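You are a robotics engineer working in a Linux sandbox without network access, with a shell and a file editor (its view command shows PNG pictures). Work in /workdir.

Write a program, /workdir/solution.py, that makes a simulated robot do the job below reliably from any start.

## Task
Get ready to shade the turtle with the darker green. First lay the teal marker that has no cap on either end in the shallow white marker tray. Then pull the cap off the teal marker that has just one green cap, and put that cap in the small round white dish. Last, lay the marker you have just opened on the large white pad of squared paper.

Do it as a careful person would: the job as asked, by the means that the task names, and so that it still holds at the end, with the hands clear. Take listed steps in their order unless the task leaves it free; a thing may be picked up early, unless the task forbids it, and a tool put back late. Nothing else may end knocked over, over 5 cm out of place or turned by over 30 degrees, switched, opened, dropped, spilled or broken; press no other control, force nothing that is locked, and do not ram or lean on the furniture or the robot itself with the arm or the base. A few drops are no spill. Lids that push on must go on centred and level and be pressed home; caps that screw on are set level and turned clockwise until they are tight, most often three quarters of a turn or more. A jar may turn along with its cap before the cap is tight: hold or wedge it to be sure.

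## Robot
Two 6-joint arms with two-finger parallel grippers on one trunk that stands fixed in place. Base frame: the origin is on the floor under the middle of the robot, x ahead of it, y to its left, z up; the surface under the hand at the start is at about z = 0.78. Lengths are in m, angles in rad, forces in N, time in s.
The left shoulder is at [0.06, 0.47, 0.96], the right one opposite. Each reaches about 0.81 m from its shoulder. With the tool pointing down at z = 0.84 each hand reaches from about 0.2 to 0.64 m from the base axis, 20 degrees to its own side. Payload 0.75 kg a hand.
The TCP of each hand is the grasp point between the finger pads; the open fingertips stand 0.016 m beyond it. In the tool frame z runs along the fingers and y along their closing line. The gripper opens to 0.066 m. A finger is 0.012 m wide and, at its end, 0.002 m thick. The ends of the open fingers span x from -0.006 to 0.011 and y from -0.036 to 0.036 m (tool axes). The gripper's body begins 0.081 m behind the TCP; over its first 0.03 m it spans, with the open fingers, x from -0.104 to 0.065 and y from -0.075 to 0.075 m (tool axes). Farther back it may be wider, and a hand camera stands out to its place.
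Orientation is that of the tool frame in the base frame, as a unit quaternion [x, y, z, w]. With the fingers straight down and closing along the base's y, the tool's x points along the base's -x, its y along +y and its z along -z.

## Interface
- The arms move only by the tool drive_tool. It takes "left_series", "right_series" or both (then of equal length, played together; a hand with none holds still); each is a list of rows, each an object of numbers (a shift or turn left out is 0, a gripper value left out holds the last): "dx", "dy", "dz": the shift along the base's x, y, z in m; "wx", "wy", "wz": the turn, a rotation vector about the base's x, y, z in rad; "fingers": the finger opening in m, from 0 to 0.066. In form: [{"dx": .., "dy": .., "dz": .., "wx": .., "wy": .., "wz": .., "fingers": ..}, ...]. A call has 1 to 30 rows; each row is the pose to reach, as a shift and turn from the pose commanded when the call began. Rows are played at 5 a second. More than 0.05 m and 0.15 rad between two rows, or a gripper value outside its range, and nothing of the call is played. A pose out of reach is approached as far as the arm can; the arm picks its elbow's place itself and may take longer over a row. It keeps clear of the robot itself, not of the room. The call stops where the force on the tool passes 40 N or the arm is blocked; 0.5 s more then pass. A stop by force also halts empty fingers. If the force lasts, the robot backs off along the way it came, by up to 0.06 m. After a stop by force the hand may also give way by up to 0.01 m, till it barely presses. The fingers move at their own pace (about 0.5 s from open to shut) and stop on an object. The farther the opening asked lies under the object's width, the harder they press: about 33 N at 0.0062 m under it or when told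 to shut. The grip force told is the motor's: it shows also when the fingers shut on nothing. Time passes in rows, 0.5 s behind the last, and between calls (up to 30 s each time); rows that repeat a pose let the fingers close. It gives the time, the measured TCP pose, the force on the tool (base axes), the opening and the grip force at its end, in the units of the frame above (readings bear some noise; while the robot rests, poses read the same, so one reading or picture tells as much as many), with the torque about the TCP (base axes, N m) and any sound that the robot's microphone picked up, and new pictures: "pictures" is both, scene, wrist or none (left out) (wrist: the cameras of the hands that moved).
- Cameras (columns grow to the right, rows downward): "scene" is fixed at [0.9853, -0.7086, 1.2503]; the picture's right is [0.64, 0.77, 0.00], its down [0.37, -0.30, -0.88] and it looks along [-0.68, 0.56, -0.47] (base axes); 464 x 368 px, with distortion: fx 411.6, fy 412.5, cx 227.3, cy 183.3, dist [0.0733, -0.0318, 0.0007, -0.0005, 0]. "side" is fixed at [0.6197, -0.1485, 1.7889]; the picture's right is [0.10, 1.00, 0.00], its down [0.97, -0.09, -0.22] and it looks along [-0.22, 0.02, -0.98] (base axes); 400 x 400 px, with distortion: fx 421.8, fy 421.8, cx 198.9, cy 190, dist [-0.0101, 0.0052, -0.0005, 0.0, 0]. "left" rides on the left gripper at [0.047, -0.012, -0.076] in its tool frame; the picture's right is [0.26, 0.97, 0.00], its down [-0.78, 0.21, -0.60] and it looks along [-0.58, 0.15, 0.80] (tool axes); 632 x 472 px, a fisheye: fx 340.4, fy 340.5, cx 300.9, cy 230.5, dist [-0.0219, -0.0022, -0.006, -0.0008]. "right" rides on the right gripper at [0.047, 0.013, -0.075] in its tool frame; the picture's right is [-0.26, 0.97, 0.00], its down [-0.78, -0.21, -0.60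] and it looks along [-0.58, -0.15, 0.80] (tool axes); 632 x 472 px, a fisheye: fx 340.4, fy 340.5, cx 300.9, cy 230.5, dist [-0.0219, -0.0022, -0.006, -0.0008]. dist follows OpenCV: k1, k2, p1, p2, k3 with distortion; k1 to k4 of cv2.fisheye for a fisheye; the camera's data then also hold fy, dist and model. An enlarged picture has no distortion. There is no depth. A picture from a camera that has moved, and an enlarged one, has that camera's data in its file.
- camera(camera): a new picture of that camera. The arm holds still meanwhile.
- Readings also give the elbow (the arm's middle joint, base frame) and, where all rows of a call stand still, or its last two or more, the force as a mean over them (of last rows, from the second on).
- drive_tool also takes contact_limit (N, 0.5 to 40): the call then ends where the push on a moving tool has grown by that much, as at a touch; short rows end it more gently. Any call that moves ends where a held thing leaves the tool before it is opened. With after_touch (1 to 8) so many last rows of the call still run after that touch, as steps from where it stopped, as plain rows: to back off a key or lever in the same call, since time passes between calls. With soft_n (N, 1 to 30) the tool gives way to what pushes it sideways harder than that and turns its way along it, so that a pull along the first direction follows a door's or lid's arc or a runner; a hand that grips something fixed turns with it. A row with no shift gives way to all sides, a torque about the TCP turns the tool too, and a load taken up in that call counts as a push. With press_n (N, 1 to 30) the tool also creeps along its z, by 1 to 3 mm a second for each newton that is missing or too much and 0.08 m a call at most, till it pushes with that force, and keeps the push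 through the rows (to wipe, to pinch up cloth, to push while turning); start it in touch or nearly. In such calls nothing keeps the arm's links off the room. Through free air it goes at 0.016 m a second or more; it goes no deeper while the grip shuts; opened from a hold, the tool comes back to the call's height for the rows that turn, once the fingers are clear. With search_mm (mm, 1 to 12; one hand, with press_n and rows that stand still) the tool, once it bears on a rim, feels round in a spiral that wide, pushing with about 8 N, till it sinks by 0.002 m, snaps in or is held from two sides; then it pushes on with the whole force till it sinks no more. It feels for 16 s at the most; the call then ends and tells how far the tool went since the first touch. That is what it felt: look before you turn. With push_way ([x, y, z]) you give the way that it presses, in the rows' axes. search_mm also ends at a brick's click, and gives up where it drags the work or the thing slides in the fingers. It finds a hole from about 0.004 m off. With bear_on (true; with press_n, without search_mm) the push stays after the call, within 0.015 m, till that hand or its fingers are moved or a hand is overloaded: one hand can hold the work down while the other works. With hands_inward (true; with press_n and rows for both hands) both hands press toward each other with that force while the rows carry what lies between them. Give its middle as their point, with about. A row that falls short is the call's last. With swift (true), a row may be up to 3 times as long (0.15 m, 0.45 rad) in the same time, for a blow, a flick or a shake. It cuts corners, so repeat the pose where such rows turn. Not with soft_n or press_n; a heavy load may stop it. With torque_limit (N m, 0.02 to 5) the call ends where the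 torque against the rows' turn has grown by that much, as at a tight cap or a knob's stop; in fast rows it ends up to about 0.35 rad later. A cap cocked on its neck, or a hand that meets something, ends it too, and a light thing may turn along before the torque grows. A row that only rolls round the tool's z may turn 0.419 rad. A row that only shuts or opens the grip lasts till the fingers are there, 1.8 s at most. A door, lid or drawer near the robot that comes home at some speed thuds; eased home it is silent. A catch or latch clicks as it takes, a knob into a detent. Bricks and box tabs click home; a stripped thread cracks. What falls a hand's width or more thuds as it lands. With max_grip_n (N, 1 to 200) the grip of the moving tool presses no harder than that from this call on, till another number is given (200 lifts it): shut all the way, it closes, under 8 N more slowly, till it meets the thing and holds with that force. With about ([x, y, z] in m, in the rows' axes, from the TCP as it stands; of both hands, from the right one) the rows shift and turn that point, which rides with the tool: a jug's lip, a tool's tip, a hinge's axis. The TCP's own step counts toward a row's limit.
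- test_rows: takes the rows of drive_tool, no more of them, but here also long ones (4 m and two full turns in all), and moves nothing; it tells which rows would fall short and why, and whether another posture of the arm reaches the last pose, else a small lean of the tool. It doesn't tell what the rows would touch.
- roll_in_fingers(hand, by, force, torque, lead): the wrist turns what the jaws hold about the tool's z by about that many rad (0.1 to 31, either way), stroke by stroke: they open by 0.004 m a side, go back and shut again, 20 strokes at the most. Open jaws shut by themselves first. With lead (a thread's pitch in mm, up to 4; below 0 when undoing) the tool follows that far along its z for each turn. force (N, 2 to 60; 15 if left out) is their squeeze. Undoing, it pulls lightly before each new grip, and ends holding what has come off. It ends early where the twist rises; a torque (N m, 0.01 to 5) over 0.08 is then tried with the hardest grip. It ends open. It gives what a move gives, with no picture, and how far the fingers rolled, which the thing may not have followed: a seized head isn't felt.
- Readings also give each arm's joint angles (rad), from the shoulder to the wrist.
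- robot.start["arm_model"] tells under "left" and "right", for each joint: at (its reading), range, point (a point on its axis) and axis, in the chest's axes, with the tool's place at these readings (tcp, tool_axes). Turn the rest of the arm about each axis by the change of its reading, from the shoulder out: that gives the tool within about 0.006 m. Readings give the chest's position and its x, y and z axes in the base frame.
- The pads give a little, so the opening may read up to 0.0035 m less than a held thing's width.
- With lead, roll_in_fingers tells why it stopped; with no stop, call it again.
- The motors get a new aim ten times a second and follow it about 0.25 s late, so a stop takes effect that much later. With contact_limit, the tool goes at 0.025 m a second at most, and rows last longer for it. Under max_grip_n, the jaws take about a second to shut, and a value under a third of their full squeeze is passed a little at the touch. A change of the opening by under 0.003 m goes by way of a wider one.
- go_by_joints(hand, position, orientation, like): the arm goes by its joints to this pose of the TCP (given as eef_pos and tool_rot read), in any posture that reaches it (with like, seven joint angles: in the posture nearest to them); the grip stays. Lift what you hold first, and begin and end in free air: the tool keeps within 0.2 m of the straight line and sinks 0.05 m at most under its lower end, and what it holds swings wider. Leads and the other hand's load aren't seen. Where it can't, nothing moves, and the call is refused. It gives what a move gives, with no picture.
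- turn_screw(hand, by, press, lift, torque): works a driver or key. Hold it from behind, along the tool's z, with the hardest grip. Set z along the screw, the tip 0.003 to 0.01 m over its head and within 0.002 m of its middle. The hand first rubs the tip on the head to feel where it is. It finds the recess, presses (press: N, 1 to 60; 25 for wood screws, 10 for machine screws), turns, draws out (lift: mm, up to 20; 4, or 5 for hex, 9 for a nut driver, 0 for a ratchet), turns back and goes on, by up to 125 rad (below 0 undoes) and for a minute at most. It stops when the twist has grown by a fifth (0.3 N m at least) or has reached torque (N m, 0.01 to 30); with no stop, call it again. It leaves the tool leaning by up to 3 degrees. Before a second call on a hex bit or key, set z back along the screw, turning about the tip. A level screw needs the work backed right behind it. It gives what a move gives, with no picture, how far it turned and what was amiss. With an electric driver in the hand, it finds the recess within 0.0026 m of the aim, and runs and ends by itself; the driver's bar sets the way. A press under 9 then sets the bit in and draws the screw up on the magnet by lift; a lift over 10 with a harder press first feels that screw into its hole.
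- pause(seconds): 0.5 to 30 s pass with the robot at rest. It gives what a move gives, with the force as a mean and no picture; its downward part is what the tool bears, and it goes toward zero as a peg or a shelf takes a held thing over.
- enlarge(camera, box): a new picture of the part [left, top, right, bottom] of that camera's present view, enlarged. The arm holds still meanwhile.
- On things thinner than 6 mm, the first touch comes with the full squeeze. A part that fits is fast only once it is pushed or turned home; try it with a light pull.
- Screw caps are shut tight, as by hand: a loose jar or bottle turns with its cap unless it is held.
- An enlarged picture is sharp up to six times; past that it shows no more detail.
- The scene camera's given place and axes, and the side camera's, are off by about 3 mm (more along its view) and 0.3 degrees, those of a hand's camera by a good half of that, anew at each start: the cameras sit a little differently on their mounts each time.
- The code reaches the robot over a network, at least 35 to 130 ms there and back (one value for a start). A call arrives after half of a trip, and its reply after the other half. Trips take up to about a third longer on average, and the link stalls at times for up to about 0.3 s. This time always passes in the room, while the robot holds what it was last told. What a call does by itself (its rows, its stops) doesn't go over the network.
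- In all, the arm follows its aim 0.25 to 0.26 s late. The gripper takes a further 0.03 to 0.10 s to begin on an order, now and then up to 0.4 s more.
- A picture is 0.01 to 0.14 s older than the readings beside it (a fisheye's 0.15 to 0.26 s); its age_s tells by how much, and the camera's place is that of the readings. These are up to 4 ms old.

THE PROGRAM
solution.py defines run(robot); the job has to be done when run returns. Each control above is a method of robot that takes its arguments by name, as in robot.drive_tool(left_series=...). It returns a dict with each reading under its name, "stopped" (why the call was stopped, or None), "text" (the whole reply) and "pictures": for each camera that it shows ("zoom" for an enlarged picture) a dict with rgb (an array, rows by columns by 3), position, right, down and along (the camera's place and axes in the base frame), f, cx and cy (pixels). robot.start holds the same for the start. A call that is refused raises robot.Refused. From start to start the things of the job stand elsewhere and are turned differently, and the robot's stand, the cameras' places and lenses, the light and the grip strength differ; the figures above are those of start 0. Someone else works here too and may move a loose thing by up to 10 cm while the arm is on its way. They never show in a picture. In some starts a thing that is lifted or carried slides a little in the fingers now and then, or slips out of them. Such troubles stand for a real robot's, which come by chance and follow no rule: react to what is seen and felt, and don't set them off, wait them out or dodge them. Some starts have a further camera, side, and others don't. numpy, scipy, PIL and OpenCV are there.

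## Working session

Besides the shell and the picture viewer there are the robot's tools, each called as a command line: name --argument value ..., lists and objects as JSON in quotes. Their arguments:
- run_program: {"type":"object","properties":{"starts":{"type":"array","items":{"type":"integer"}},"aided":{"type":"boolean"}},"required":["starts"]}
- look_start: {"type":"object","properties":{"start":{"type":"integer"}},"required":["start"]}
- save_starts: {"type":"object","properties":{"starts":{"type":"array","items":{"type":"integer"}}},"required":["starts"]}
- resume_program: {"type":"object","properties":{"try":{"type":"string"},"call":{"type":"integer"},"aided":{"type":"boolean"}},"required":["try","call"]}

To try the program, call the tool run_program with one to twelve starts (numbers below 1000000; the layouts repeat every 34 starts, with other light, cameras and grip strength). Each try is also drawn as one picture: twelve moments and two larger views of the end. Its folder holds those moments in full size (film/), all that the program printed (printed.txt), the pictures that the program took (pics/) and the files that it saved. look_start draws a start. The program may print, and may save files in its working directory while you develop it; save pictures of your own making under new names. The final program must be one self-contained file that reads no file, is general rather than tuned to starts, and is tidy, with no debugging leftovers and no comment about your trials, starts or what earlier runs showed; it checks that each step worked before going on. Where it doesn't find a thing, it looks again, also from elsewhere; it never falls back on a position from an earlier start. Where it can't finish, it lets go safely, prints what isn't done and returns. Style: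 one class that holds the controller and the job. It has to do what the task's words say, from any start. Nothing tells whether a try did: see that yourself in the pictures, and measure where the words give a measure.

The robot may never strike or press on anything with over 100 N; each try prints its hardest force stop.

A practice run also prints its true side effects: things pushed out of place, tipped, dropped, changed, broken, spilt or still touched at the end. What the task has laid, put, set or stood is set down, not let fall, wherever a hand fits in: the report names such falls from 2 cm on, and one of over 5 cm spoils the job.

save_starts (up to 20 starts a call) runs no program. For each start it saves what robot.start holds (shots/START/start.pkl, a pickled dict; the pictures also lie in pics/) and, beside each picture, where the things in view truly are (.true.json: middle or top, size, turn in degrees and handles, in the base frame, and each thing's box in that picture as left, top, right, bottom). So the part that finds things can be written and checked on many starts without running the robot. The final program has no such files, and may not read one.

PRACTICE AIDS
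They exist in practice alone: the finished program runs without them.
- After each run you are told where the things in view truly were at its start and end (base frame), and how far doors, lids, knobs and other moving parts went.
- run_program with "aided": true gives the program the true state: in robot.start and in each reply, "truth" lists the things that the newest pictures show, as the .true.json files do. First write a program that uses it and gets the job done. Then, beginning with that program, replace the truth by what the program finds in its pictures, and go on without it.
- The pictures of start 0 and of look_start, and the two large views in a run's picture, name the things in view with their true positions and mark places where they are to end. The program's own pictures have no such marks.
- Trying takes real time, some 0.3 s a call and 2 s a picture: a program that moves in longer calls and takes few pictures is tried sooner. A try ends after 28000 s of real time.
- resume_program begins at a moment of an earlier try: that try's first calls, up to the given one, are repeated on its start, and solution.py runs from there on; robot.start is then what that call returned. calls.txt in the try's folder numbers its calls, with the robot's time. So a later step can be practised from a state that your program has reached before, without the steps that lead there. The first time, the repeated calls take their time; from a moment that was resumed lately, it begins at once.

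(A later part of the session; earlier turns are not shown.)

```bash
cd /workdir/dev; ls; cat build.sh; wc -l p1_geo.py p2_see.py p3_ctl.py p4_job.py t3.py t4.py
```

```text
build.sh
col.pkl
col.py
col2.py
common.py
cov.py
cov2.py
ed.py
f.png
fing.py
fing2.py
geo.py
kin.pkl
kin.py
lag.py
lag2.py
lib.py
lib_v1.py
p1_geo.py
p2_see.py
p3_ctl.py
p4_job.py
r1.py
r2.py
ref.png
ref0.png
ref13.png
ref2.png
ref7.png
reg.py
rep.sh
s1.py
s2.py
s3.py
s4.py
s5.py
s6.py
s7.py
scene_a.png
scene_b.png
scene_c.png
side_a.png
side_b.png
side_c.png
st.py
t1.py
t2.py
t3.py
t4.py
u1.py
u2.py
u3.py
u4.py
u5.py
u6.py
u7.py
v1.py
v2.py
v3.py
vw.py
w1.png
wrist_a.png
wrist_b.png
z1.png
z2.png
cd /workdir/dev
cat p1_geo.py p2_see.py p3_ctl.py p4_job.py > lib.py
cat lib.py t3.py > ../solution.py
python3 -c "import lib"
  290 p1_geo.py
  213 p2_see.py
  274 p3_ctl.py
  362 p4_job.py
   74 t3.py
   53 t4.py
 1266 total
```

```bash
cd /workdir/dev; cat p1_geo.py p2_see.py
```

```text
"""Put the bare marker in the tray, uncap the other one, put its cap in the dish, lay it on the pad.

The arms' readings are a few degrees off, so each hand picture is matched to the table's grain as the
scene camera shows it. That calibrates the arms as they work; things are found by colour and outline.
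"""
from types import SimpleNamespace as Record

import cv2
import numpy as np
from scipy.spatial.transform import Rotation

HANDS = ("left", "right")
UP = np.array([0.0, 0.0, 1.0])
TABLE = 0.78
WOOD, GREEN, TEAL, WHITE = range(4)
AREA = np.array([[0.19, -0.72], [0.80, 0.46]])  # the table within the arms' reach

# The arms: the six moving joints, the lead that each needs against its friction, and their droop.
JOINTS = [0, 1, 3, 4, 5, 6]
PLAY = np.array([3.0, 3.0, 7.5, 2.5, 4.0, 3.0]) * 1e-3
DRAG = np.array([0.0, 0.03, 0.0, 0.0, 0.0, 0.0])
DROOP = np.array([0.0, 0.049, 0.017, 0.0, 0.0, 0.0])
HAND_LENGTH, STRETCH = 0.216, 0.578  # wrist to fingertips; shoulder to wrist with the elbow still bent
TIP = np.array([0.001, 0.0, 0.016])  # the fingertips' edge that is lowest on a leaning hand

# Calibration: the scene camera's error, then for each arm its joint offsets, its camera's seat and
# what is left over at its present place. SPREAD is how large each may be.
SCENE = slice(0, 6)
OFFSETS = {"left": slice(6, 12), "right": slice(24, 30)}
SEAT = {"left": slice(12, 18), "right": slice(30, 36)}
LOCAL = {"left": slice(18, 24), "right": slice(36, 42)}
ARM_SPREAD = [0.025, 0.01, 0.015, 0.08, 0.03, 0.04] + [0.0012] * 3 + [0.003] * 3 + [0.0007] * 3 + [0.003] * 3
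SPREAD = np.array([0.005] * 3 + [0.006] * 3 + ARM_SPREAD * 2)


# ---------------------------------------------------------------- geometry and kinematics

def turn(vector):
    return cv2.Rodrigues(np.asarray(vector, float))[0]


def turn_vector(matrix):
    return Rotation.from_matrix(matrix).as_rotvec()


def wrap(angle):
    return (angle + np.pi) % (2 * np.pi) - np.pi


def level(yaw):
    return np.array([np.cos(yaw), np.sin(yaw), 0.0])


def heading(vector):
    return np.arctan2(vector[1], vector[0])


def tool_axes(yaw, lean):
    """Fingers down and closing level, the camera side toward yaw, the fingertips leaning that way."""
    return turn(UP * yaw) @ np.diag([1.0, -1.0, -1.0]) @ turn([0.0, lean, 0.0])


def tool_yaw(axes):
    return heading(axes[:, 1]) + np.pi / 2


def box(xs, ys, zs):
    return np.array([(x, y, z) for x in xs for y in ys for z in zs])


def make_arm(model, chest):
    axes = np.array(model["axis"])[JOINTS]
    return Record(at=np.array(model["at"])[JOINTS], limits=np.array(model["range"])[JOINTS],
                  points=np.array(model["point"])[JOINTS] + chest, tcp=np.array(model["tcp"]) + chest,
                  axes=axes / np.linalg.norm(axes, axis=1)[:, None],
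                  tool=Rotation.from_matrix(np.array(model["tool_axes"]).T).as_matrix())


def forward(arm, joints):
    """The TCP's place, the tool's axes and the Jacobian."""
    rot, shift, axes, points = np.eye(3), np.zeros(3), [], []
    for axis, point, angle in zip(arm.axes, arm.points, joints - arm.at):
        axes.append(rot @ axis)
        points.append(rot @ point + shift)
        rot = rot @ turn(axis * angle)
        shift = points[-1] - rot @ point
    tcp = rot @ arm.tcp + shift
    return tcp, rot @ arm.tool, np.vstack([np.cross(axes, tcp - np.array(points)).T, np.array(axes).T])


def inverse(arm, tcp, axes, joints):
    """The joints near the given ones that bring the tool to this pose, and how far they miss it."""
    weight = np.array([1, 1, 1, 0.2, 0.2, 0.2])
    for _ in range(40):
        place, rot, jacobian = forward(arm, joints)
        error = np.r_[tcp - place, turn_vector(axes @ rot.T)] * weight
        if np.linalg.norm(error) < 2e-5:
            break
        jacobian = jacobian * weight[:, None]
        step = jacobian.T @ np.linalg.solve(jacobian @ jacobian.T + 2e-5 * np.eye(6), error)
        joints = np.clip(joints + step * min(1.0, 0.3 / (np.abs(step).max() + 1e-9)), *arm.limits.T)
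    return joints, np.linalg.norm(error)


def wrist_roll(arm, point, axes):
    """How far a hand at this pose is turned from facing its own shoulder with its camera side."""
    return wrap(tool_yaw(axes) - heading(arm.points[0] - point))


def wrist_offset(arm, tip, axes):
    """From the shoulder to the wrist of a hand at this pose."""
    return tip - HAND_LENGTH * axes[:, 2] - arm.points[1]


def draw_in(arm, tip, axes):
    """This point, moved level toward the shoulder as far as it takes to keep the elbow bent."""
    offset = wrist_offset(arm, tip, axes)
    excess = np.hypot(*offset[:2]) - np.sqrt(max(STRETCH ** 2 - offset[2] ** 2, 0))
    return tip - max(excess, 0) * level(heading(offset))


def finger_parts(opening):
    """Convex pieces of both fingers in the tool frame: the two blades first."""
    blade = np.vstack([box((0.001, 0.008), (0, 0.003), (0.016,)), box((-0.02, 0.024), (0.0055, 0.024), (-0.048,))])
    knuckle = np.array([(0.0205 + 0.009 * np.cos(a), y, -0.051 + 0.009 * np.sin(a))
                        for a in np.arange(8) * np.pi / 4 for y in (0.005, 0.024)])
    root = box((-0.0215, 0.021), (0.0055, 0.025), (-0.048, -0.085))
    return [(part + [0, opening / 2, 0]) * [1, side, 1] for part in (blade, knuckle, root) for side in (-1, 1)]


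# ---------------------------------------------------------------- cameras

def make_view(picture):
    axes = np.array([picture["right"], picture["down"], picture["along"]]).T
    return Record(rgb=np.asarray(picture["rgb"]), place=np.array(picture["position"], float),
                  axes=Rotation.from_matrix(axes).as_matrix(), fisheye=picture.get("model") == "fisheye",
                  focal=np.array([picture["f"], picture.get("fy", picture["f"])]),
                  centre=np.array([picture["cx"], picture["cy"]]), dist=np.array(picture.get("dist", np.zeros(5))))


def project(view, points):
    x, y, z = np.moveaxis((points - view.place) @ view.axes, -1, 0)
    k = view.dist
    if view.fisheye:
        radius = np.hypot(x, y) + 1e-9
        angle = np.arctan2(radius, z)
        square = np.minimum(angle, 1.3) ** 2
        gain = angle * (1 + square * (k[0] + square * (k[1] + square * (k[2] + square * k[3])))) / radius
        u, v = x * gain, y * gain
    else:
        x, y = x / np.maximum(z, 1e-3), y / np.maximum(z, 1e-3)
        square = np.minimum(x * x + y * y, 1.0)
        gain = 1 + square * (k[0] + square * (k[1] + square * k[4]))
        u = x * gain + 2 * k[2] * x * y + k[3] * (square + 2 * x * x)
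        v = y * gain + 2 * k[3] * x * y + k[2] * (square + 2 * y * y)
    return (np.stack([u, v], -1) * view.focal + view.centre).astype(np.float32)


def sample(view, image, points):
    """An image's values at a grid of points in the room; zero outside the picture."""
    return cv2.remap(image, project(view, points), None, cv2.INTER_LINEAR)


def grid(low, high, step, height):
    x, y = np.meshgrid(np.arange(low[0], high[0], step), np.arange(low[1], high[1], step), indexing="ij")
    return np.dstack([x, y, np.full_like(x, height)])


def on_table(origin, rays):
    return origin + rays * ((TABLE - origin[2]) / rays[..., 2:])


def silhouette(view, parts):
    """The pixels that these convex pieces cover."""
    mask = np.zeros(view.rgb.shape[:2], np.uint8)
    share = np.linspace(0, 0.5, 4)[:, None]
    for part in parts:
        points = (part[:, None, None] * share + part[None, :, None] * (1 - share)).reshape(-1, 3)
        rays = points - view.place
        points = points[rays @ view.axes[:, 2] > 0.05 * np.linalg.norm(rays, axis=1)]
        if len(points) > 2:
            outline = cv2.convexHull(np.round(project(view, points) * 16).astype(np.int32))
            cv2.fillConvexPoly(mask, outline, 1, cv2.LINE_8, 4)
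    return mask


def climb(score, start, steps, rounds=5):
    """Pattern search for the highest score."""
    best, steps = np.array(start, float), np.array(steps, float)
    top = score(best)
    for _ in range(rounds):
        for _ in range(12):
            before = top
            for step in np.vstack([np.diag(steps)[steps > 0], -np.diag(steps)[steps > 0]]):
                value = score(best + step)
                if value > top:
                    best, top = best + step, value
            if top == before:
                break
        steps /= 2
    return best


def camera_seat(view, opening):
    """How far a hand camera (given in the tool frame) sits from its stated place, by its fingertips."""
    light = cv2.GaussianBlur(view.rgb.max(axis=2), (0, 0), 0.8).astype(np.float32)
    tips = [box((-0.004, 0.012), (side * opening / 2, side * (opening / 2 + 0.008)), (0.016, -0.004))
            for side in (-1, 1)]
    near = cv2.dilate(silhouette(view, tips), np.ones((25, 25))) > 0
    dark, bright = np.percentile(light[near], (15, 80))
    evidence = np.clip((0.6 * dark + 0.4 * bright - light) / 15, -1, 1) * near
    blades = finger_parts(opening)[:2]
    return climb(lambda seat: evidence[silhouette(view, [blade - seat for blade in blades]) > 0].sum()
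                 - 1e6 * seat @ seat, np.zeros(3), [0.001] * 3, 4)


# ---------------------------------------------------------------- colours and the table's grain

def ramp(value, zero, one):
    return np.clip((value - zero) / (one - zero), 0, 1)


def sort_colours(view, hidden):
    """Give the view soft masks of its colours, judged against the wood's, and the wood's grain."""
    rows, columns = np.indices(hidden.shape)
    free = (hidden == 0) & (np.minimum(rows, columns) > 1) & (rows < len(rows) - 2) & (columns < rows.shape[1] - 2)
    if view.fisheye:
        free &= np.hypot(columns - view.centre[0], rows - view.centre[1]) < 1.03 * view.focal[0]
    logs = np.log(cv2.GaussianBlur(view.rgb, (0, 0), 0.7).astype(np.float32) + 8)
    tones = np.dstack([logs[..., 0] - logs[..., 1], logs[..., 2] - logs[..., 1], logs[..., 1]])
    warmth = tones[..., 0] - tones[..., 1]
    lit = free & (tones[..., 2] > 4.2) & (tones[..., 0] > 0.03) & (tones[..., 1] < -0.05)
    if lit.sum() > 500:
        lit &= warmth > np.percentile(warmth[lit], 85) - 0.18
        tones = tones - np.median(tones[lit], axis=0)
    else:
        tones = tones - np.float32([0.19, -0.21, 5.1])
    red, blue, light = np.moveaxis(tones, -1, 0)
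    green = np.maximum(ramp(red, -0.14, -0.22), ramp(red + blue, -0.2, -0.32))  # overexposed, it turns yellow
    green *= ramp(blue, 0.13, 0.03) * ramp(light, -0.9, -0.6)
    wood = np.minimum(ramp(blue - red, 0.29, 0.19) * ramp(red, -0.16, -0.1) * ramp(light, -1.2, -0.9), 1 - green)
    teal = ramp(red, -0.24, -0.32) * ramp(blue, 0.08, 0.15) * ramp(light, 0.3, 0.1)
    white = np.clip(1 - wood - green - teal, 0, 1) * ramp(light, -0.55, -0.25) * ramp(red + blue, 0.25, 0.17)
    view.colours = (np.dstack([wood, green, teal, white]) * free[..., None]).astype(np.float32)
    plain = cv2.erode((view.colours[..., WOOD] > 0.5).astype(np.float32), np.ones((5, 5)))
    view.grain = np.dstack([np.log(view.rgb.mean(axis=2, dtype=np.float32) + 12), plain])


def grain_from_above(view, points):
    """The fine pattern of the wood at a grid of table points, and where the view shows it."""
    light, plain = np.moveaxis(sample(view, view.grain, points), -1, 0)
    plain = (plain > 0.99).astype(np.float32)
    fine, coarse = (cv2.GaussianBlur(light * plain, (0, 0), blur) / (cv2.GaussianBlur(plain, (0, 0), blur) + 1e-4)
                    for blur in (1, 6))
    return (fine - coarse) * plain, plain


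def match_grain(pattern, reference, usable, reach):
    """Pairs of pixels (row, column) at which the pattern and the reference show the same wood."""
    half = 15
    edge = half + reach
    cover = cv2.blur(usable, (2 * half, 2 * half))
    places = [(i, j) for i in range(edge, pattern.shape[0] - edge, half)
              for j in range(edge, pattern.shape[1] - edge, half) if cover[i, j] > 0.8]
    pairs = []
    for i, j in places[::len(places) // 400 + 1]:
        fit = cv2.matchTemplate(reference[i - edge:i + edge + 1, j - edge:j + edge + 1],
                                pattern[i - half:i + half + 1, j - half:j + half + 1], cv2.TM_CCOEFF_NORMED)
        _, top, _, (v, u) = cv2.minMaxLoc(fit)
        if top > 0.4 and 0 < min(u, v) and max(u, v) < 2 * reach:
            across = [(a - b) / (2 * (a + b - 2 * top) - 1e-9)
                      for a, b in ((fit[u - 1, v], fit[u + 1, v]), (fit[u, v - 1], fit[u, v + 1]))]
            pairs.append([(i, j), (i + u - reach + across[0], j + v - reach + across[1])])
    if len(pairs) < 15:
        return np.zeros((0, 2, 2))
    pairs = np.array(pairs)
    _, agree = cv2.findHomography(pairs[:, 0], pairs[:, 1], cv2.RANSAC, 2.0)
    return pairs[agree.ravel() > 0]


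def update_estimate(mean, covariance, misfit, noise):
    """Iterated Kalman update for a misfit that ought to be zero."""
    estimate, prior = mean, np.linalg.inv(covariance)
    for _ in range(4):
        error = misfit(estimate)
        slopes = np.array([misfit(estimate + step) - error for step in np.eye(len(mean)) * 1e-5]).T / 1e-5
        weights = 1 / (1 + (error / (1.5 * np.median(np.abs(error)) + 3e-4)) ** 2) / noise ** 2
        information = prior + slopes.T @ (slopes * weights[:, None])
        estimate = estimate - np.linalg.solve(information, prior @ (estimate - mean) + slopes.T @ (weights * error))
    return estimate, np.linalg.inv(information), (estimate - mean) @ prior @ (estimate - mean)


# ---------------------------------------------------------------- the things, and finding them

THICK, HALF_LENGTH, CAP_AT = 0.013, 0.072, 0.0615


def circle(radius, centre=(0, 0, 0)):
    return np.array([radius * level(angle) for angle in np.arange(24) * np.pi / 12]) + centre


def rod(*sections):
    """A round piece along x, from (x, radius) pairs."""
    return np.vstack([circle(radius, (0, 0, x))[::3, ::-1] for x, radius in sections])


def stroke(start, end, radius=THICK / 2):
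    """Discs (x, y, radius) along a line."""
    return np.linspace([*start, radius], [*end, radius], 50)


def clearance(points, discs):
    """How far each point keeps off these discs, seen from above."""
    return (np.linalg.norm(points[..., None, :2] - discs[:, :2], axis=-1) - discs[:, 2]).min(axis=-1, initial=1)


BACK = np.array([-1, 1, 1])
BODY = box((-0.044, 0.044), (-0.0061, 0.0061), (-0.0061, 0.0061))
NECK, NIB = rod((0.044, 0.0048), (0.056, 0.0045), (0.062, 0.0025)), rod((0.062, 0.0022), (HALF_LENGTH, 0))
CAP = box((-0.0175, 0.0175), (-0.0066, 0.0066), (-THICK / 2, THICK / 2))
CAP_ON = CAP + [CAP_AT, 0, 0]
CAP_CORE, NECK_CORE = CAP * 0.7 + [CAP_AT, 0, 0], rod((0.048, 0.003), (0.058, 0.0022))
PAD_HALF, STRIP_HALF = 0.094, 0.0315
STRIP_MIDDLE, STRIP_AXES = np.array([-0.0315, -0.004, 0]), turn(np.radians(37) * UP)
STRIP = box((-0.105, 0.105), (-STRIP_HALF, STRIP_HALF), (0,)) @ STRIP_AXES.T + STRIP_MIDDLE
TURTLE_AT = np.array([0.015, 0.03, 0])
TURTLE = circle(0.017, TURTLE_AT)
TRAY_LANES = (-0.082, -0.042, -0.002)
TRAY_MARKERS = [BODY[:, [1, 0, 2]] + [x, 0, 0] for x in TRAY_LANES]
TRAY_BARS = np.vstack([stroke((x, -0.075), (x, 0.075)) for x in TRAY_LANES]
                      + [stroke((x, -0.088), (x, 0.088), 0.003) for x in (-0.103, 0.103)]
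                      + [stroke((-0.103, y), (0.103, y), 0.003) for y in (-0.088, 0.088)])
BOWL = np.vstack([circle(0.0445), circle(0.036, (0, 0, -0.018)), circle(0.024, (0, 0, -0.033))])

# How much wood, green, teal and white speak for each colour: glare whitens a marker, and white things bear others.
EVIDENCE = {TEAL: (0, 0, 1, 0.4), GREEN: (0, 1, 0, 0.2), WHITE: (0, 1, 1, 1)}

# A shape: convex pieces by colour; checks (a piece, a colour, its least and largest share there); its origin's
# height; the blur that it stands out from; its turns in steps of 5 degrees; the least match that counts; how far
# apart two finds must lie; whether it is too wide for a low hand's camera; and the discs in which it bars a finger.
BARE_END = [(NECK_CORE, WOOD, 0, 0.5), (NECK_CORE, GREEN, 0, 0.15), (CAP_CORE, GREEN, 0, 0.6)]
BARE_BACK = [(part * BACK, *rule) for part, *rule in BARE_END] + [(BODY, TEAL, 0.15, 1)]
SLIM = dict(rest=THICK / 2, blur=0.007, least=0.38, wide=False)
BROAD = dict(blur=0.01, apart=(0.05, 0.05))
BARE = Record(
    pieces={TEAL: [BODY, NECK, NECK * BACK], GREEN: [NIB, NIB * BACK]}, checks=BARE_END + BARE_BACK,
    turns=36, apart=(0.09, 0.02), bars=stroke((-0.065, 0), (0.065, 0)), **SLIM)
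SHAPES = {
    "bare marker": BARE,
    "opened marker": BARE,
    "capped marker": Record(
        pieces={TEAL: [BODY, NECK * BACK], GREEN: [CAP_ON, NIB * BACK]},
        checks=BARE_BACK + [(CAP_CORE, GREEN, 0.4, 1)],
        turns=72, apart=(0.09, 0.02), bars=stroke((-0.065, 0), (0.073, 0)), **SLIM),
    "cap": Record(
        pieces={GREEN: [CAP]},
        checks=[(CAP, GREEN, 0.4, 1)] + [(CAP + [x, 0, 0], colour, 0, 0.4)
                                         for x in (-0.038, 0.038) for colour in (TEAL, GREEN)],
        turns=36, apart=(0.04, 0.02), bars=stroke((-0.011, 0), (0.011, 0)), **SLIM),
    "tray": Record(
        pieces={WHITE: [box((-0.105, 0.105), (-0.09, 0.09), (0, -0.009))], TEAL: TRAY_MARKERS},
        checks=[(part, TEAL, 0.3, 1) for part in TRAY_MARKERS[1:]],
        rest=0.011, turns=72, least=0.5, wide=True, bars=TRAY_BARS, **BROAD),
    "pad": Record(
        pieces={WHITE: [box((-PAD_HALF, PAD_HALF), (-PAD_HALF, PAD_HALF), (0,)), STRIP], GREEN: [TURTLE]},
        checks=[(TURTLE, WHITE, 0, 0.5), (TURTLE, WOOD, 0, 0.5)],
        rest=0.004, turns=72, least=0.57, wide=True, bars=np.zeros((0, 3)), **BROAD),
    "dish": Record(
        pieces={WHITE: [BOWL]}, checks=[(BOWL, WHITE, 0.5, 1)],
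        rest=0.033, turns=1, least=0.68, wide=False, bars=np.array([[0, 0, 0.045]]), **BROAD),
}


def contrast(value, known, blur):
    """How far each value stands out from the known values around it."""
    return value - known * cv2.GaussianBlur(value, (0, 0), blur) / (cv2.GaussianBlur(known, (0, 0), blur) + 1e-3)


def make_sight(view, shape, middle, radius, step):
    """What a view shows about a point, redrawn on a level plane, with the contrast of the shape's colours."""
    extent = max(np.linalg.norm(part, axis=1).max() for parts in shape.pieces.values() for part in parts)
    half = int((radius + extent) / step) * step
    points = grid(middle - half, middle + half + step / 2, step, middle[2])
    colours = sample(view, view.colours, points)
    known, blur = colours.sum(axis=2), shape.blur / step
    return Record(eye=view.place, corner=points[0, 0], step=step, colours=colours, known=known, blur=blur,
                  contrast={colour: contrast(colours @ np.float32(EVIDENCE[colour]), known, blur) for colour in shape.pieces})


def cover(sight, parts, place, axes):
    """The cells of a sight that these pieces of a thing would cover."""
    mask = np.zeros(sight.known.shape, np.uint8)
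    for part in parts:
        rays = place + part @ axes.T - sight.eye
        cells = (sight.eye + rays * ((sight.corner[2] - sight.eye[2]) / rays[:, 2:]) - sight.corner) / sight.step
        cv2.fillConvexPoly(mask, cv2.convexHull(np.round(cells[:, 1::-1] * 16).astype(np.int32)), 1, cv2.LINE_8, 4)
    return mask


def agreement(sights, pieces, place, axes):
    """The number of cells over which the sights bear out these coloured pieces at this pose."""
    masks = [(sight.contrast[colour], cover(sight, parts, place, axes))
             for sight in sights for colour, parts in pieces.items()]
    return sum(cv2.mean(image, mask)[0] * cv2.countNonZero(mask) for image, mask in masks)


def judge(sights, shape, place, axes):
    """A thing at this pose: how well its main colour matches, how much is seen, and how its checks come out."""
    colour, parts = next(iter(shape.pieces.items()))
    ideal, unseen = 1e-6, 1
    for sight in sights:
        mask = cover(sight, parts, place, axes).astype(np.float32)
        shown, whole = ((contrast(mask * known, known, sight.blur) * mask).sum()
                        for known in (sight.known, np.ones_like(mask)))
        ideal, unseen = ideal + shown, unseen * (1 - shown / (whole + 1e-6))
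    match = agreement(sights, {colour: parts}, place, axes) / ideal
    verdicts = []
    for part, colour, least, most in shape.checks:
        shares = np.sum([cv2.mean(sight.colours, cover(sight, [part], place, axes)) for sight in sights], axis=0)
        if shares.sum() > 0.2:
            verdicts.append(least <= shares[colour] / shares.sum() <= most)
    return Record(place=place, axes=axes, match=match, seen=1 - unseen, checked=len(verdicts) == len(shape.checks),
                  likely=match > shape.least and unseen < 0.7 and all(verdicts))


def fit(views, shape, place, axes, freedom):
    """The pose near this one at which the shape suits the views best; freedom is along and about its axes."""
    sights = [make_sight(view, shape, place, 0.035, shape.blur / 10) for view in views]

    def pose(change):
        return place + axes @ (change * freedom)[:3], axes @ turn((change * freedom)[3:])

    change = climb(lambda change: agreement(sights, shape.pieces, *pose(change)) - 15 * change @ change,
                   np.zeros(6), 0.5 * (np.array(freedom) > 0))
    return judge(sights, shape, *pose(change))


def correlate(image, mask):
    """The image's sum under the mask, for the mask's middle at each cell."""
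    left, top, width, height = cv2.boundingRect(mask)
    middle = len(mask) // 2
    half = max(middle - left, middle - top, left + width - middle, top + height - middle)
    kernel = mask[max(middle - half, 0):middle + half + 1, max(middle - half, 0):middle + half + 1]
    return cv2.filter2D(image, -1, kernel.astype(np.float32), borderType=cv2.BORDER_CONSTANT)


def outlook_from(view):
    """The views, middle and radius for a search over all that a high view shows."""
    return [view], on_table(view.place, view.axes[:, 2]), 0.33


def candidates(views, shape, middle, radius):
    """The few poses within this radius at which a lying thing suits the views best, the nearer favoured."""
    step, yaws = shape.blur * 0.45, np.radians(5) * np.arange(shape.turns)
    sights = [make_sight(view, shape, middle, radius, step) for view in views]
    scores = np.array([sum(correlate(sight.contrast[colour], cover(sight, parts, middle, turn(yaw * UP)))
                           for sight in sights for colour, parts in shape.pieces.items()) for yaw in yaws])
    places = sights[0].corner + np.dstack([*np.indices(scores.shape[1:]), np.zeros(scores.shape[1:])]) * step
    distance = np.linalg.norm(places - middle, axis=2)
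    on_top = ((places[..., :2] > AREA[0]) & (places[..., :2] < AREA[1])).all(axis=2)
    best = scores.max(axis=0) * (1 - distance) * (distance < radius) * on_top
    least = 0.3 * best.max()
    for _ in range(8):
        row, column = np.unravel_index(best.argmax(), best.shape)
        if best[row, column] <= max(least, 3):
            return
        thing = fit(views, shape, places[row, column], turn(yaws[scores[:, row, column].argmax()] * UP),
                    [0.01, 0.01, 0, 0, 0, 0.1 * (shape.turns > 1)])
        yield thing
        near = np.abs((places - places[row, column]) @ thing.axes)
        best[(near[..., :2] < shape.apart).all(axis=2)] = 0


# ---------------------------------------------------------------- where things are laid

# The height of each holder's floor, and the half length and width in which a thing counts as laid.
FLOORS = {"tray": 0.004, "pad": 0.004, "dish": 0.007}
ROOM = {"tray": np.array([0.1, 0.085]), "pad": np.array([PAD_HALF, PAD_HALF]), "dish": np.array([0.033, 0.033])}


def margin(holder, points):
    """How far these points, in a holder's frame, keep inside its room."""
    return (ROOM[holder] - np.abs(points[..., :2])).min(axis=(-2, -1))


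def pad_spots():
    """Spots for a marker on the pad: well inside it, off the turtle, and beside the turtle's card where it can be."""
    places, spots = grid((-0.05, -0.05), (0.055, 0.055), 0.01, 0).reshape(-1, 3), []
    for yaw in np.radians(np.arange(7, 360, 10)):
        points = places[:, None] + np.linspace(-HALF_LENGTH, HALF_LENGTH, 9)[:, None] * level(yaw)
        beside = np.abs((points - STRIP_MIDDLE) @ STRIP_AXES[:, 1]) - STRIP_HALF
        inside = margin("pad", points)
        merit = 2 * np.minimum(inside, 0.016) + np.clip(beside[:, ::2], 0, 0.018) @ [0.1, 0.2, 0.4, 0.2, 0.1]
        free = (inside > 0.004) & (np.linalg.norm(points - TURTLE_AT, axis=2).min(axis=1) > 0.032)
        spots += [(value, place, yaw) for value, place in zip(merit[free], places[free])]
    return spots


# A spot: its merit, and a thing's place and turn in its holder's frame.
SPOTS = {"tray": [(-0.1 * abs(skew), np.array([0.052, 0, 0]), side * np.pi / 2 + skew)
                  for skew in (0, 0.2, -0.2) for side in (-1, 1)],
         "pad": pad_spots(),
         "dish": [(0, np.zeros(3), np.radians(yaw)) for yaw in (-90, -110, -70, -130, -20, -160)]}
```

```bash
cd /workdir/dev; cat p3_ctl.py
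```

```text
# ---------------------------------------------------------------- the job

CARRY, CRUISE = 0.044, 0.09  # the fingertips' height over the table on their way, with a load and without
HOVER = 0.003  # how far over its floor a thing is let go
GAPE = 0.034  # the opening with which the fingers come down on a thing
DEPTH = 0.003  # how far the fingertips reach below the middle of what they grip
GRIP_SHIFTS = {"bare marker": (0, -0.015, 0.015, -0.03, 0.03), "opened marker": (0, -0.015, 0.015, -0.03, 0.03),
               "capped marker": (0, -0.015, -0.03), "cap": (0, -0.009, 0.009)}  # along a thing, from its middle
MIDDLES = [np.array([0.43, y, TABLE]) for y in (-0.36, -0.12, 0.12)]
LOOKOUTS = {hand: [(np.array(pose[:3]), tool_axes(*np.radians(pose[3:]))) for pose in poses] for hand, poses in {
    "left": [(0.32, 0.3, 1.03, 170, 10), (0.33, 0.12, 1.0, 210, 15),
             (0.28, 0.07, 1.04, 170, 10), (0.34, 0.22, 1.02, 110, 25)],
    "right": [(0.38, -0.41, 1.04, 190, 20), (0.48, -0.27, 1.0, 190, 10),
              (0.4, -0.26, 1.04, 255, 30), (0.34, -0.13, 1.0, 190, 20)]}.items()}
ASIDES = np.array([[-0.07, 0.03, 0.06], [0.06, -0.03, 0.13]])  # steps off a lost thing's place; a load isn't raised
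STEPS = [("lay the bare marker in the tray", ("right", "bare marker", "tray")),
         ("pull the cap off the other marker", None),
         ("put the cap in the dish", ("left", "cap", "dish")),
         ("lay the opened marker on the pad", ("right", "opened marker", "pad"))]


def make_grip(name, shift=0.0):
    """The hold to take on a thing: the hand leans so that its camera sees it and the other hand has room."""
    ahead, lean = {"capped marker": (0.008, 30), "cap": (0.0015, 22)}.get(name, (0.0, 25))
    axes = tool_axes(0, np.radians(lean)).T
    pose = dict(place=axes @ [ahead + shift, 0, DEPTH], axes=axes)
    return Record(name=name, first=Record(**pose), **pose)


def thing_pose(grip, tip, axes):
    """The pose of the gripped thing for these fingertips and tool axes."""
    return tip + axes @ grip.place, axes @ grip.axes


def hand_pose(grip, place, axes):
    """The fingertips and the tool's axes at which the gripped thing has this pose."""
    axes = axes @ grip.axes.T
    return place - axes @ grip.place, axes


class MarkerJob:
    """The controller of both arms, and the job."""

    def __init__(self, robot):
        self.robot = robot
        chest = np.array(robot.start["chest position"])
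        self.arms = {hand: make_arm(robot.start["arm_model"][hand], chest) for hand in HANDS}
        self.errors, self.doubt = np.zeros(len(SPREAD)), np.diag(SPREAD ** 2)
        self.calibrated = set()  # the hands whose pictures have been matched to the table's map
        self.scene = make_view(robot.start["pictures"]["scene"])
        self.table_map = None
        self.known = {}  # each thing as it was last seen
        self.lost = set()  # the things that were not found near their last place
        self.grips = dict.fromkeys(HANDS)  # what each hand holds, placed from its fingertips in its axes
        self.undone = [deed for deed, _ in STEPS]
        self.read(robot.start)
        for arm in self.arms.values():
            arm.aim = arm.joints

    # ------------------------------------------------------------ moving

    def read(self, reply):
        for hand, arm in self.arms.items():
            arm.place = np.array(reply[hand + "_eef_pos"])
            arm.rot = Rotation.from_quat(reply[hand + "_tool_rot"]).as_matrix()
            arm.joints = inverse(arm, arm.place, arm.rot, np.array(reply[hand + "_joint angles"])[JOINTS])[0]
            arm.opening = reply[hand + "_opening"]
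            if self.grips[hand] and arm.opening < 0.007:
                print(f"The {self.grips[hand].name} has slipped out of the {hand} hand.")
                self.forget_grip(hand)

    def true_tool(self, hand, errors):
        arm, local = self.arms[hand], errors[LOCAL[hand]]
        tcp, axes, _ = forward(arm, arm.joints + errors[OFFSETS[hand]])
        return tcp + local[:3], turn(local[3:]) @ axes

    def pose(self, hand):
        """Where the fingertips truly are, and the tool's true axes."""
        tcp, axes = self.true_tool(hand, self.errors)
        return tcp + axes @ TIP, axes

    def solve(self, hand, tip, axes, joints):
        """The joint readings at which the hand truly has this pose, and how far they miss it."""
        offsets, local = self.errors[OFFSETS[hand]], self.errors[LOCAL[hand]]
        joints, miss = inverse(self.arms[hand], tip - axes @ TIP - local[:3], turn(-local[3:]) @ axes, joints + offsets)
        return joints - offsets, miss

    def reaches(self, hand, tip, axes):
        """Whether the hand gets there with its elbow and wrist bent and no joint near its stop."""
        arm, side = self.arms[hand], 1 if hand == "right" else -1
        roll = wrist_roll(arm, tip, axes)
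        if np.linalg.norm(wrist_offset(arm, tip, axes)) > STRETCH or abs(roll) > 2.95:
            return False
        guess = [side * heading(tip - arm.points[0]), 0.6, 1.4, 0, 1.0, -side * roll]
        joints, miss = self.solve(hand, tip, axes, np.array(guess))
        spare = np.minimum(joints - arm.limits[:, 0], arm.limits[:, 1] - joints).min()
        return miss < 5e-4 and spare > 0.1 and joints[4] > 0.35 and abs(joints[3]) < 1.5

    def swing(self, hand, tip, axes):
        """The turn about the vertical to this pose, the way round that the wrist allows."""
        arm, (start, rot) = self.arms[hand], self.pose(hand)
        return (wrist_roll(arm, tip, axes) - wrist_roll(arm, start, rot)
                + wrap(heading(tip - arm.points[0]) - heading(start - arm.points[0])))

    def rows(self, hand, tip, axes, shares):
        """Rows along the straight way to a pose, each joint led by what its friction and droop take."""
        arm, (start, rot) = self.arms[hand], self.pose(hand)
        swing = self.swing(hand, tip, axes)
        rest = turn_vector(rot.T @ turn(-swing * UP) @ axes)
        joints, lever = arm.joints, forward(arm, arm.joints)[2][2]
        lead = wanted = arm.aim - joints
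        origin, origin_axes, _ = forward(arm, joints + lead + DROOP * lever)
        rows = []
        for share in shares:
            between = turn(share * swing * UP) @ rot @ turn(share * rest)
            ahead = self.solve(hand, draw_in(arm, start + share * (tip - start), between), between, joints)[0]
            lever = forward(arm, ahead)[2][2]
            play = PLAY + DRAG * np.abs(lever)
            wanted = np.clip(wanted + (ahead - joints) * play / 0.001, -play, play)
            joints, lead = ahead, lead + np.clip(wanted - lead, -play, play)
            place, pointing, _ = forward(arm, joints + lead + DROOP * lever)
            step = np.r_[place - origin, turn_vector(pointing @ origin_axes.T)]
            rows.append(dict(zip(("dx", "dy", "dz", "wx", "wy", "wz"), step.tolist())))
        return rows, lead

    def move(self, goals, pace=0.025):
        """Take the hands to their (tip, axes) together, by at most pace a row."""
        need = np.inf
        while need > 24:
            need = 0
            for hand, (tip, axes) in goals.items():
                start, rot = self.pose(hand)
                swing = self.swing(hand, tip, axes)
                angle = np.hypot(swing, np.linalg.norm(turn_vector(rot.T @ turn(-swing * UP) @ axes)))
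                need = max(need, np.linalg.norm(tip - start) / pace, angle / 0.1)
            count = int(min(need, 24)) + 4
            speeds = np.minimum(np.minimum(np.arange(1, count + 1), np.arange(count, 0, -1)), 3)
            shares = np.cumsum(speeds) / speeds.sum() * min(1, 24 / (need + 1e-9))
            plans = {hand: self.rows(hand, *goal, np.r_[shares, shares[-1]]) for hand, goal in goals.items()}
            reply = self.robot.drive_tool(**{hand + "_series": rows for hand, (rows, _) in plans.items()})
            self.read(reply)
            for hand, (_, lead) in plans.items():
                self.arms[hand].aim = self.arms[hand].joints + (0 if reply["stopped"] else lead)
            if reply["stopped"]:
                self.read(self.robot.pause(seconds=1))
                raise RuntimeError("a move was cut short")

    def travel(self, hand, tip, axes):
        """Go to a pose: up first and down last if it lies aside, low with a load, slowly near the table."""
        start, rot = self.pose(hand)
        height = TABLE + (CARRY if self.grips[hand] else CRUISE)
        if np.linalg.norm((tip - start)[:2]) + 0.05 * abs(self.swing(hand, tip, axes)) > 0.015:
            if start[2] < height - 0.005:
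                self.move({hand: (np.r_[start[:2], height], rot)}, 0.01)
            self.move({hand: (np.r_[tip[:2], max(tip[2], height)], axes)}, 0.015 if self.grips[hand] else 0.025)
            if tip[2] > height - 0.005:
                return
        if self.pose(hand)[0][2] > tip[2] + 0.012:
            self.move({hand: (tip + 0.008 * UP, axes)}, 0.012)
        self.move({hand: (tip, axes)}, 0.008)

    def fingers(self, hand, opening):
        self.read(self.robot.drive_tool(**{hand + "_series": [{"fingers": opening}] * 3}))

    # ------------------------------------------------------------ looking

    def hand_parts(self, hand, with_body):
        tcp, axes = self.true_tool(hand, self.errors)
        parts = finger_parts(self.arms[hand].opening)
        if with_body:
            parts += [box((-0.03, 0.03), (-0.075, 0.075), (-0.07, -0.2)), box((0, 0.062), (-0.025, 0.025), (-0.07, -0.1))]
        return [tcp + part @ axes.T for part in parts]

    def snapshot(self, hand):
        """A picture from a hand at rest, placed in its tool's frame."""
        self.read(self.robot.pause(seconds=0.5))
        arm, view = self.arms[hand], make_view(self.robot.camera(camera=hand)["pictures"][hand])
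        view.place, view.axes = arm.rot.T @ (view.place - arm.place), arm.rot.T @ view.axes
        return view

    def true_camera(self, hand, mount, errors):
        (tcp, axes), seat = self.true_tool(hand, errors), errors[SEAT[hand]]
        return tcp + axes @ (mount[0] + seat[:3]), axes @ turn(seat[3:]) @ mount[1]

    def from_map(self, points, errors):
        """Where points of the map, which trusts the scene camera's stated place, truly lie."""
        error = errors[SCENE]
        return on_table(self.scene.place + error[:3], (points - self.scene.place) @ turn(error[3:]).T)

    def scene_view(self, middle, width):
        """An enlarged scene picture of the table about a point, placed as stated."""
        size = np.array(self.scene.rgb.shape[1::-1])
        half = size / 2 * np.clip(width * self.scene.focal[0] / np.linalg.norm(middle - self.scene.place) / size[0], 0.17, 1)
        centre = np.clip(project(self.scene, middle), half, size - half)
        reply = self.robot.enlarge(camera="scene", box=np.r_[centre - half, centre + half].astype(int).tolist())
        return make_view(reply["pictures"]["zoom"])

    def overview(self, middle):
        """An enlarged scene picture about a point, placed where the camera truly is."""
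        view, error = self.scene_view(middle, 0.5), self.errors[SCENE]
        view.place, view.axes = view.place + error[:3], turn(error[3:]) @ view.axes
        sort_colours(view, np.zeros(view.rgb.shape[:2]))
        return view

    def map_table(self):
        """The table's grain from above at 1 mm, from the scene camera."""
        points = grid(*AREA, 0.001, TABLE)
        total, weights = 0, 0
        for view in [self.scene] + [self.scene_view(middle, 0.45) for middle in MIDDLES]:
            sort_colours(view, np.zeros(view.rgb.shape[:2]))
            pattern, plain = grain_from_above(view, points)
            weight = plain * float(view.focal[0] / 500) ** 4
            total, weights = total + pattern * weight, weights + weight
        self.table_map = np.dstack([total / (weights + 1e-6), weights > 0]).astype(np.float32)

    def calibrate(self, hand, view, mount):
        """Correct the estimated errors so that this hand picture agrees with the map."""
        mean, doubt, local = self.errors.copy(), self.doubt.copy(), LOCAL[hand]
        mean[local], doubt[local], doubt[:, local] = 0, 0, 0
        doubt[local, local] = np.diag(SPREAD[local] ** 2)
        rough = np.sqrt(np.diag(doubt)[OFFSETS[hand]].sum()) > 0.04
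        estimate, result = mean, None
        for coarse, reach in [(2, 32), (2, 8), (1, 5)] if rough else [(1, 10), (1, 4)]:
            view.place, view.axes = self.true_camera(hand, mount, estimate)
            radius = 1.8 * (view.place[2] - TABLE)
            low, high = (np.clip((view.place[:2] + side * radius - AREA[0]) * 1000, 0, self.table_map.shape[:2])
                         .astype(int) for side in (-1, 1))
            if (high - low).min() < 80:
                break
            shape = (high - low) // coarse
            high = low + shape * coarse
            part = cv2.resize(self.table_map[low[0]:high[0], low[1]:high[1]], shape[::-1], interpolation=cv2.INTER_AREA)

            def map_points(pixels):
                flat = AREA[0] + (low + (pixels + 0.5) * coarse - 0.5) / 1000
                return np.concatenate([flat, np.full_like(flat[..., :1], TABLE)], -1)

            pattern, plain = grain_from_above(view, self.from_map(map_points(np.dstack(np.indices(shape))), estimate))
            pairs = match_grain(pattern, part[..., 0].copy(), plain * part[..., 1], reach)
            if len(pairs) < 15:
                break
            rays = (self.from_map(map_points(pairs[:, 0]), estimate) - view.place) @ view.axes
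            matched = map_points(pairs[:, 1])

            def misfit(errors):
                place, axes = self.true_camera(hand, mount, errors)
                return (on_table(place, rays @ axes.T) - self.from_map(matched, errors))[:, :2].ravel()

            result = update_estimate(mean, doubt, misfit, 0.0005 * coarse * np.sqrt(1 + len(pairs) / 40))
            estimate = result[0]
            view.matches = len(pairs), np.sqrt(np.mean(misfit(estimate) ** 2)) * 1000, result[2]
        if result is not None and result[2] < 150:
            self.errors, self.doubt = result[:2]
            self.calibrated.add(hand)
        view.place, view.axes = self.true_camera(hand, mount, self.errors)

    def look(self, hand, view=None):
        """A picture from this hand's camera, placed where the camera truly is."""
        view = view or self.snapshot(hand)
        mount = view.place, view.axes
        view.place, view.axes = self.true_camera(hand, mount, self.errors)
        parts = [part for other in HANDS for part in self.hand_parts(other, other != hand)]
        sort_colours(view, cv2.dilate(silhouette(view, parts), np.ones((7, 7))))
        self.calibrate(hand, view, mount)
        return view

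    def seat_camera(self, hand):
        view = self.snapshot(hand)
        seat = np.arange(len(SPREAD))[SEAT[hand]][:3]
        self.errors[seat] = camera_seat(view, self.arms[hand].opening)
        self.doubt[seat, seat] = 0.0005 ** 2
        return self.look(hand, view)
```

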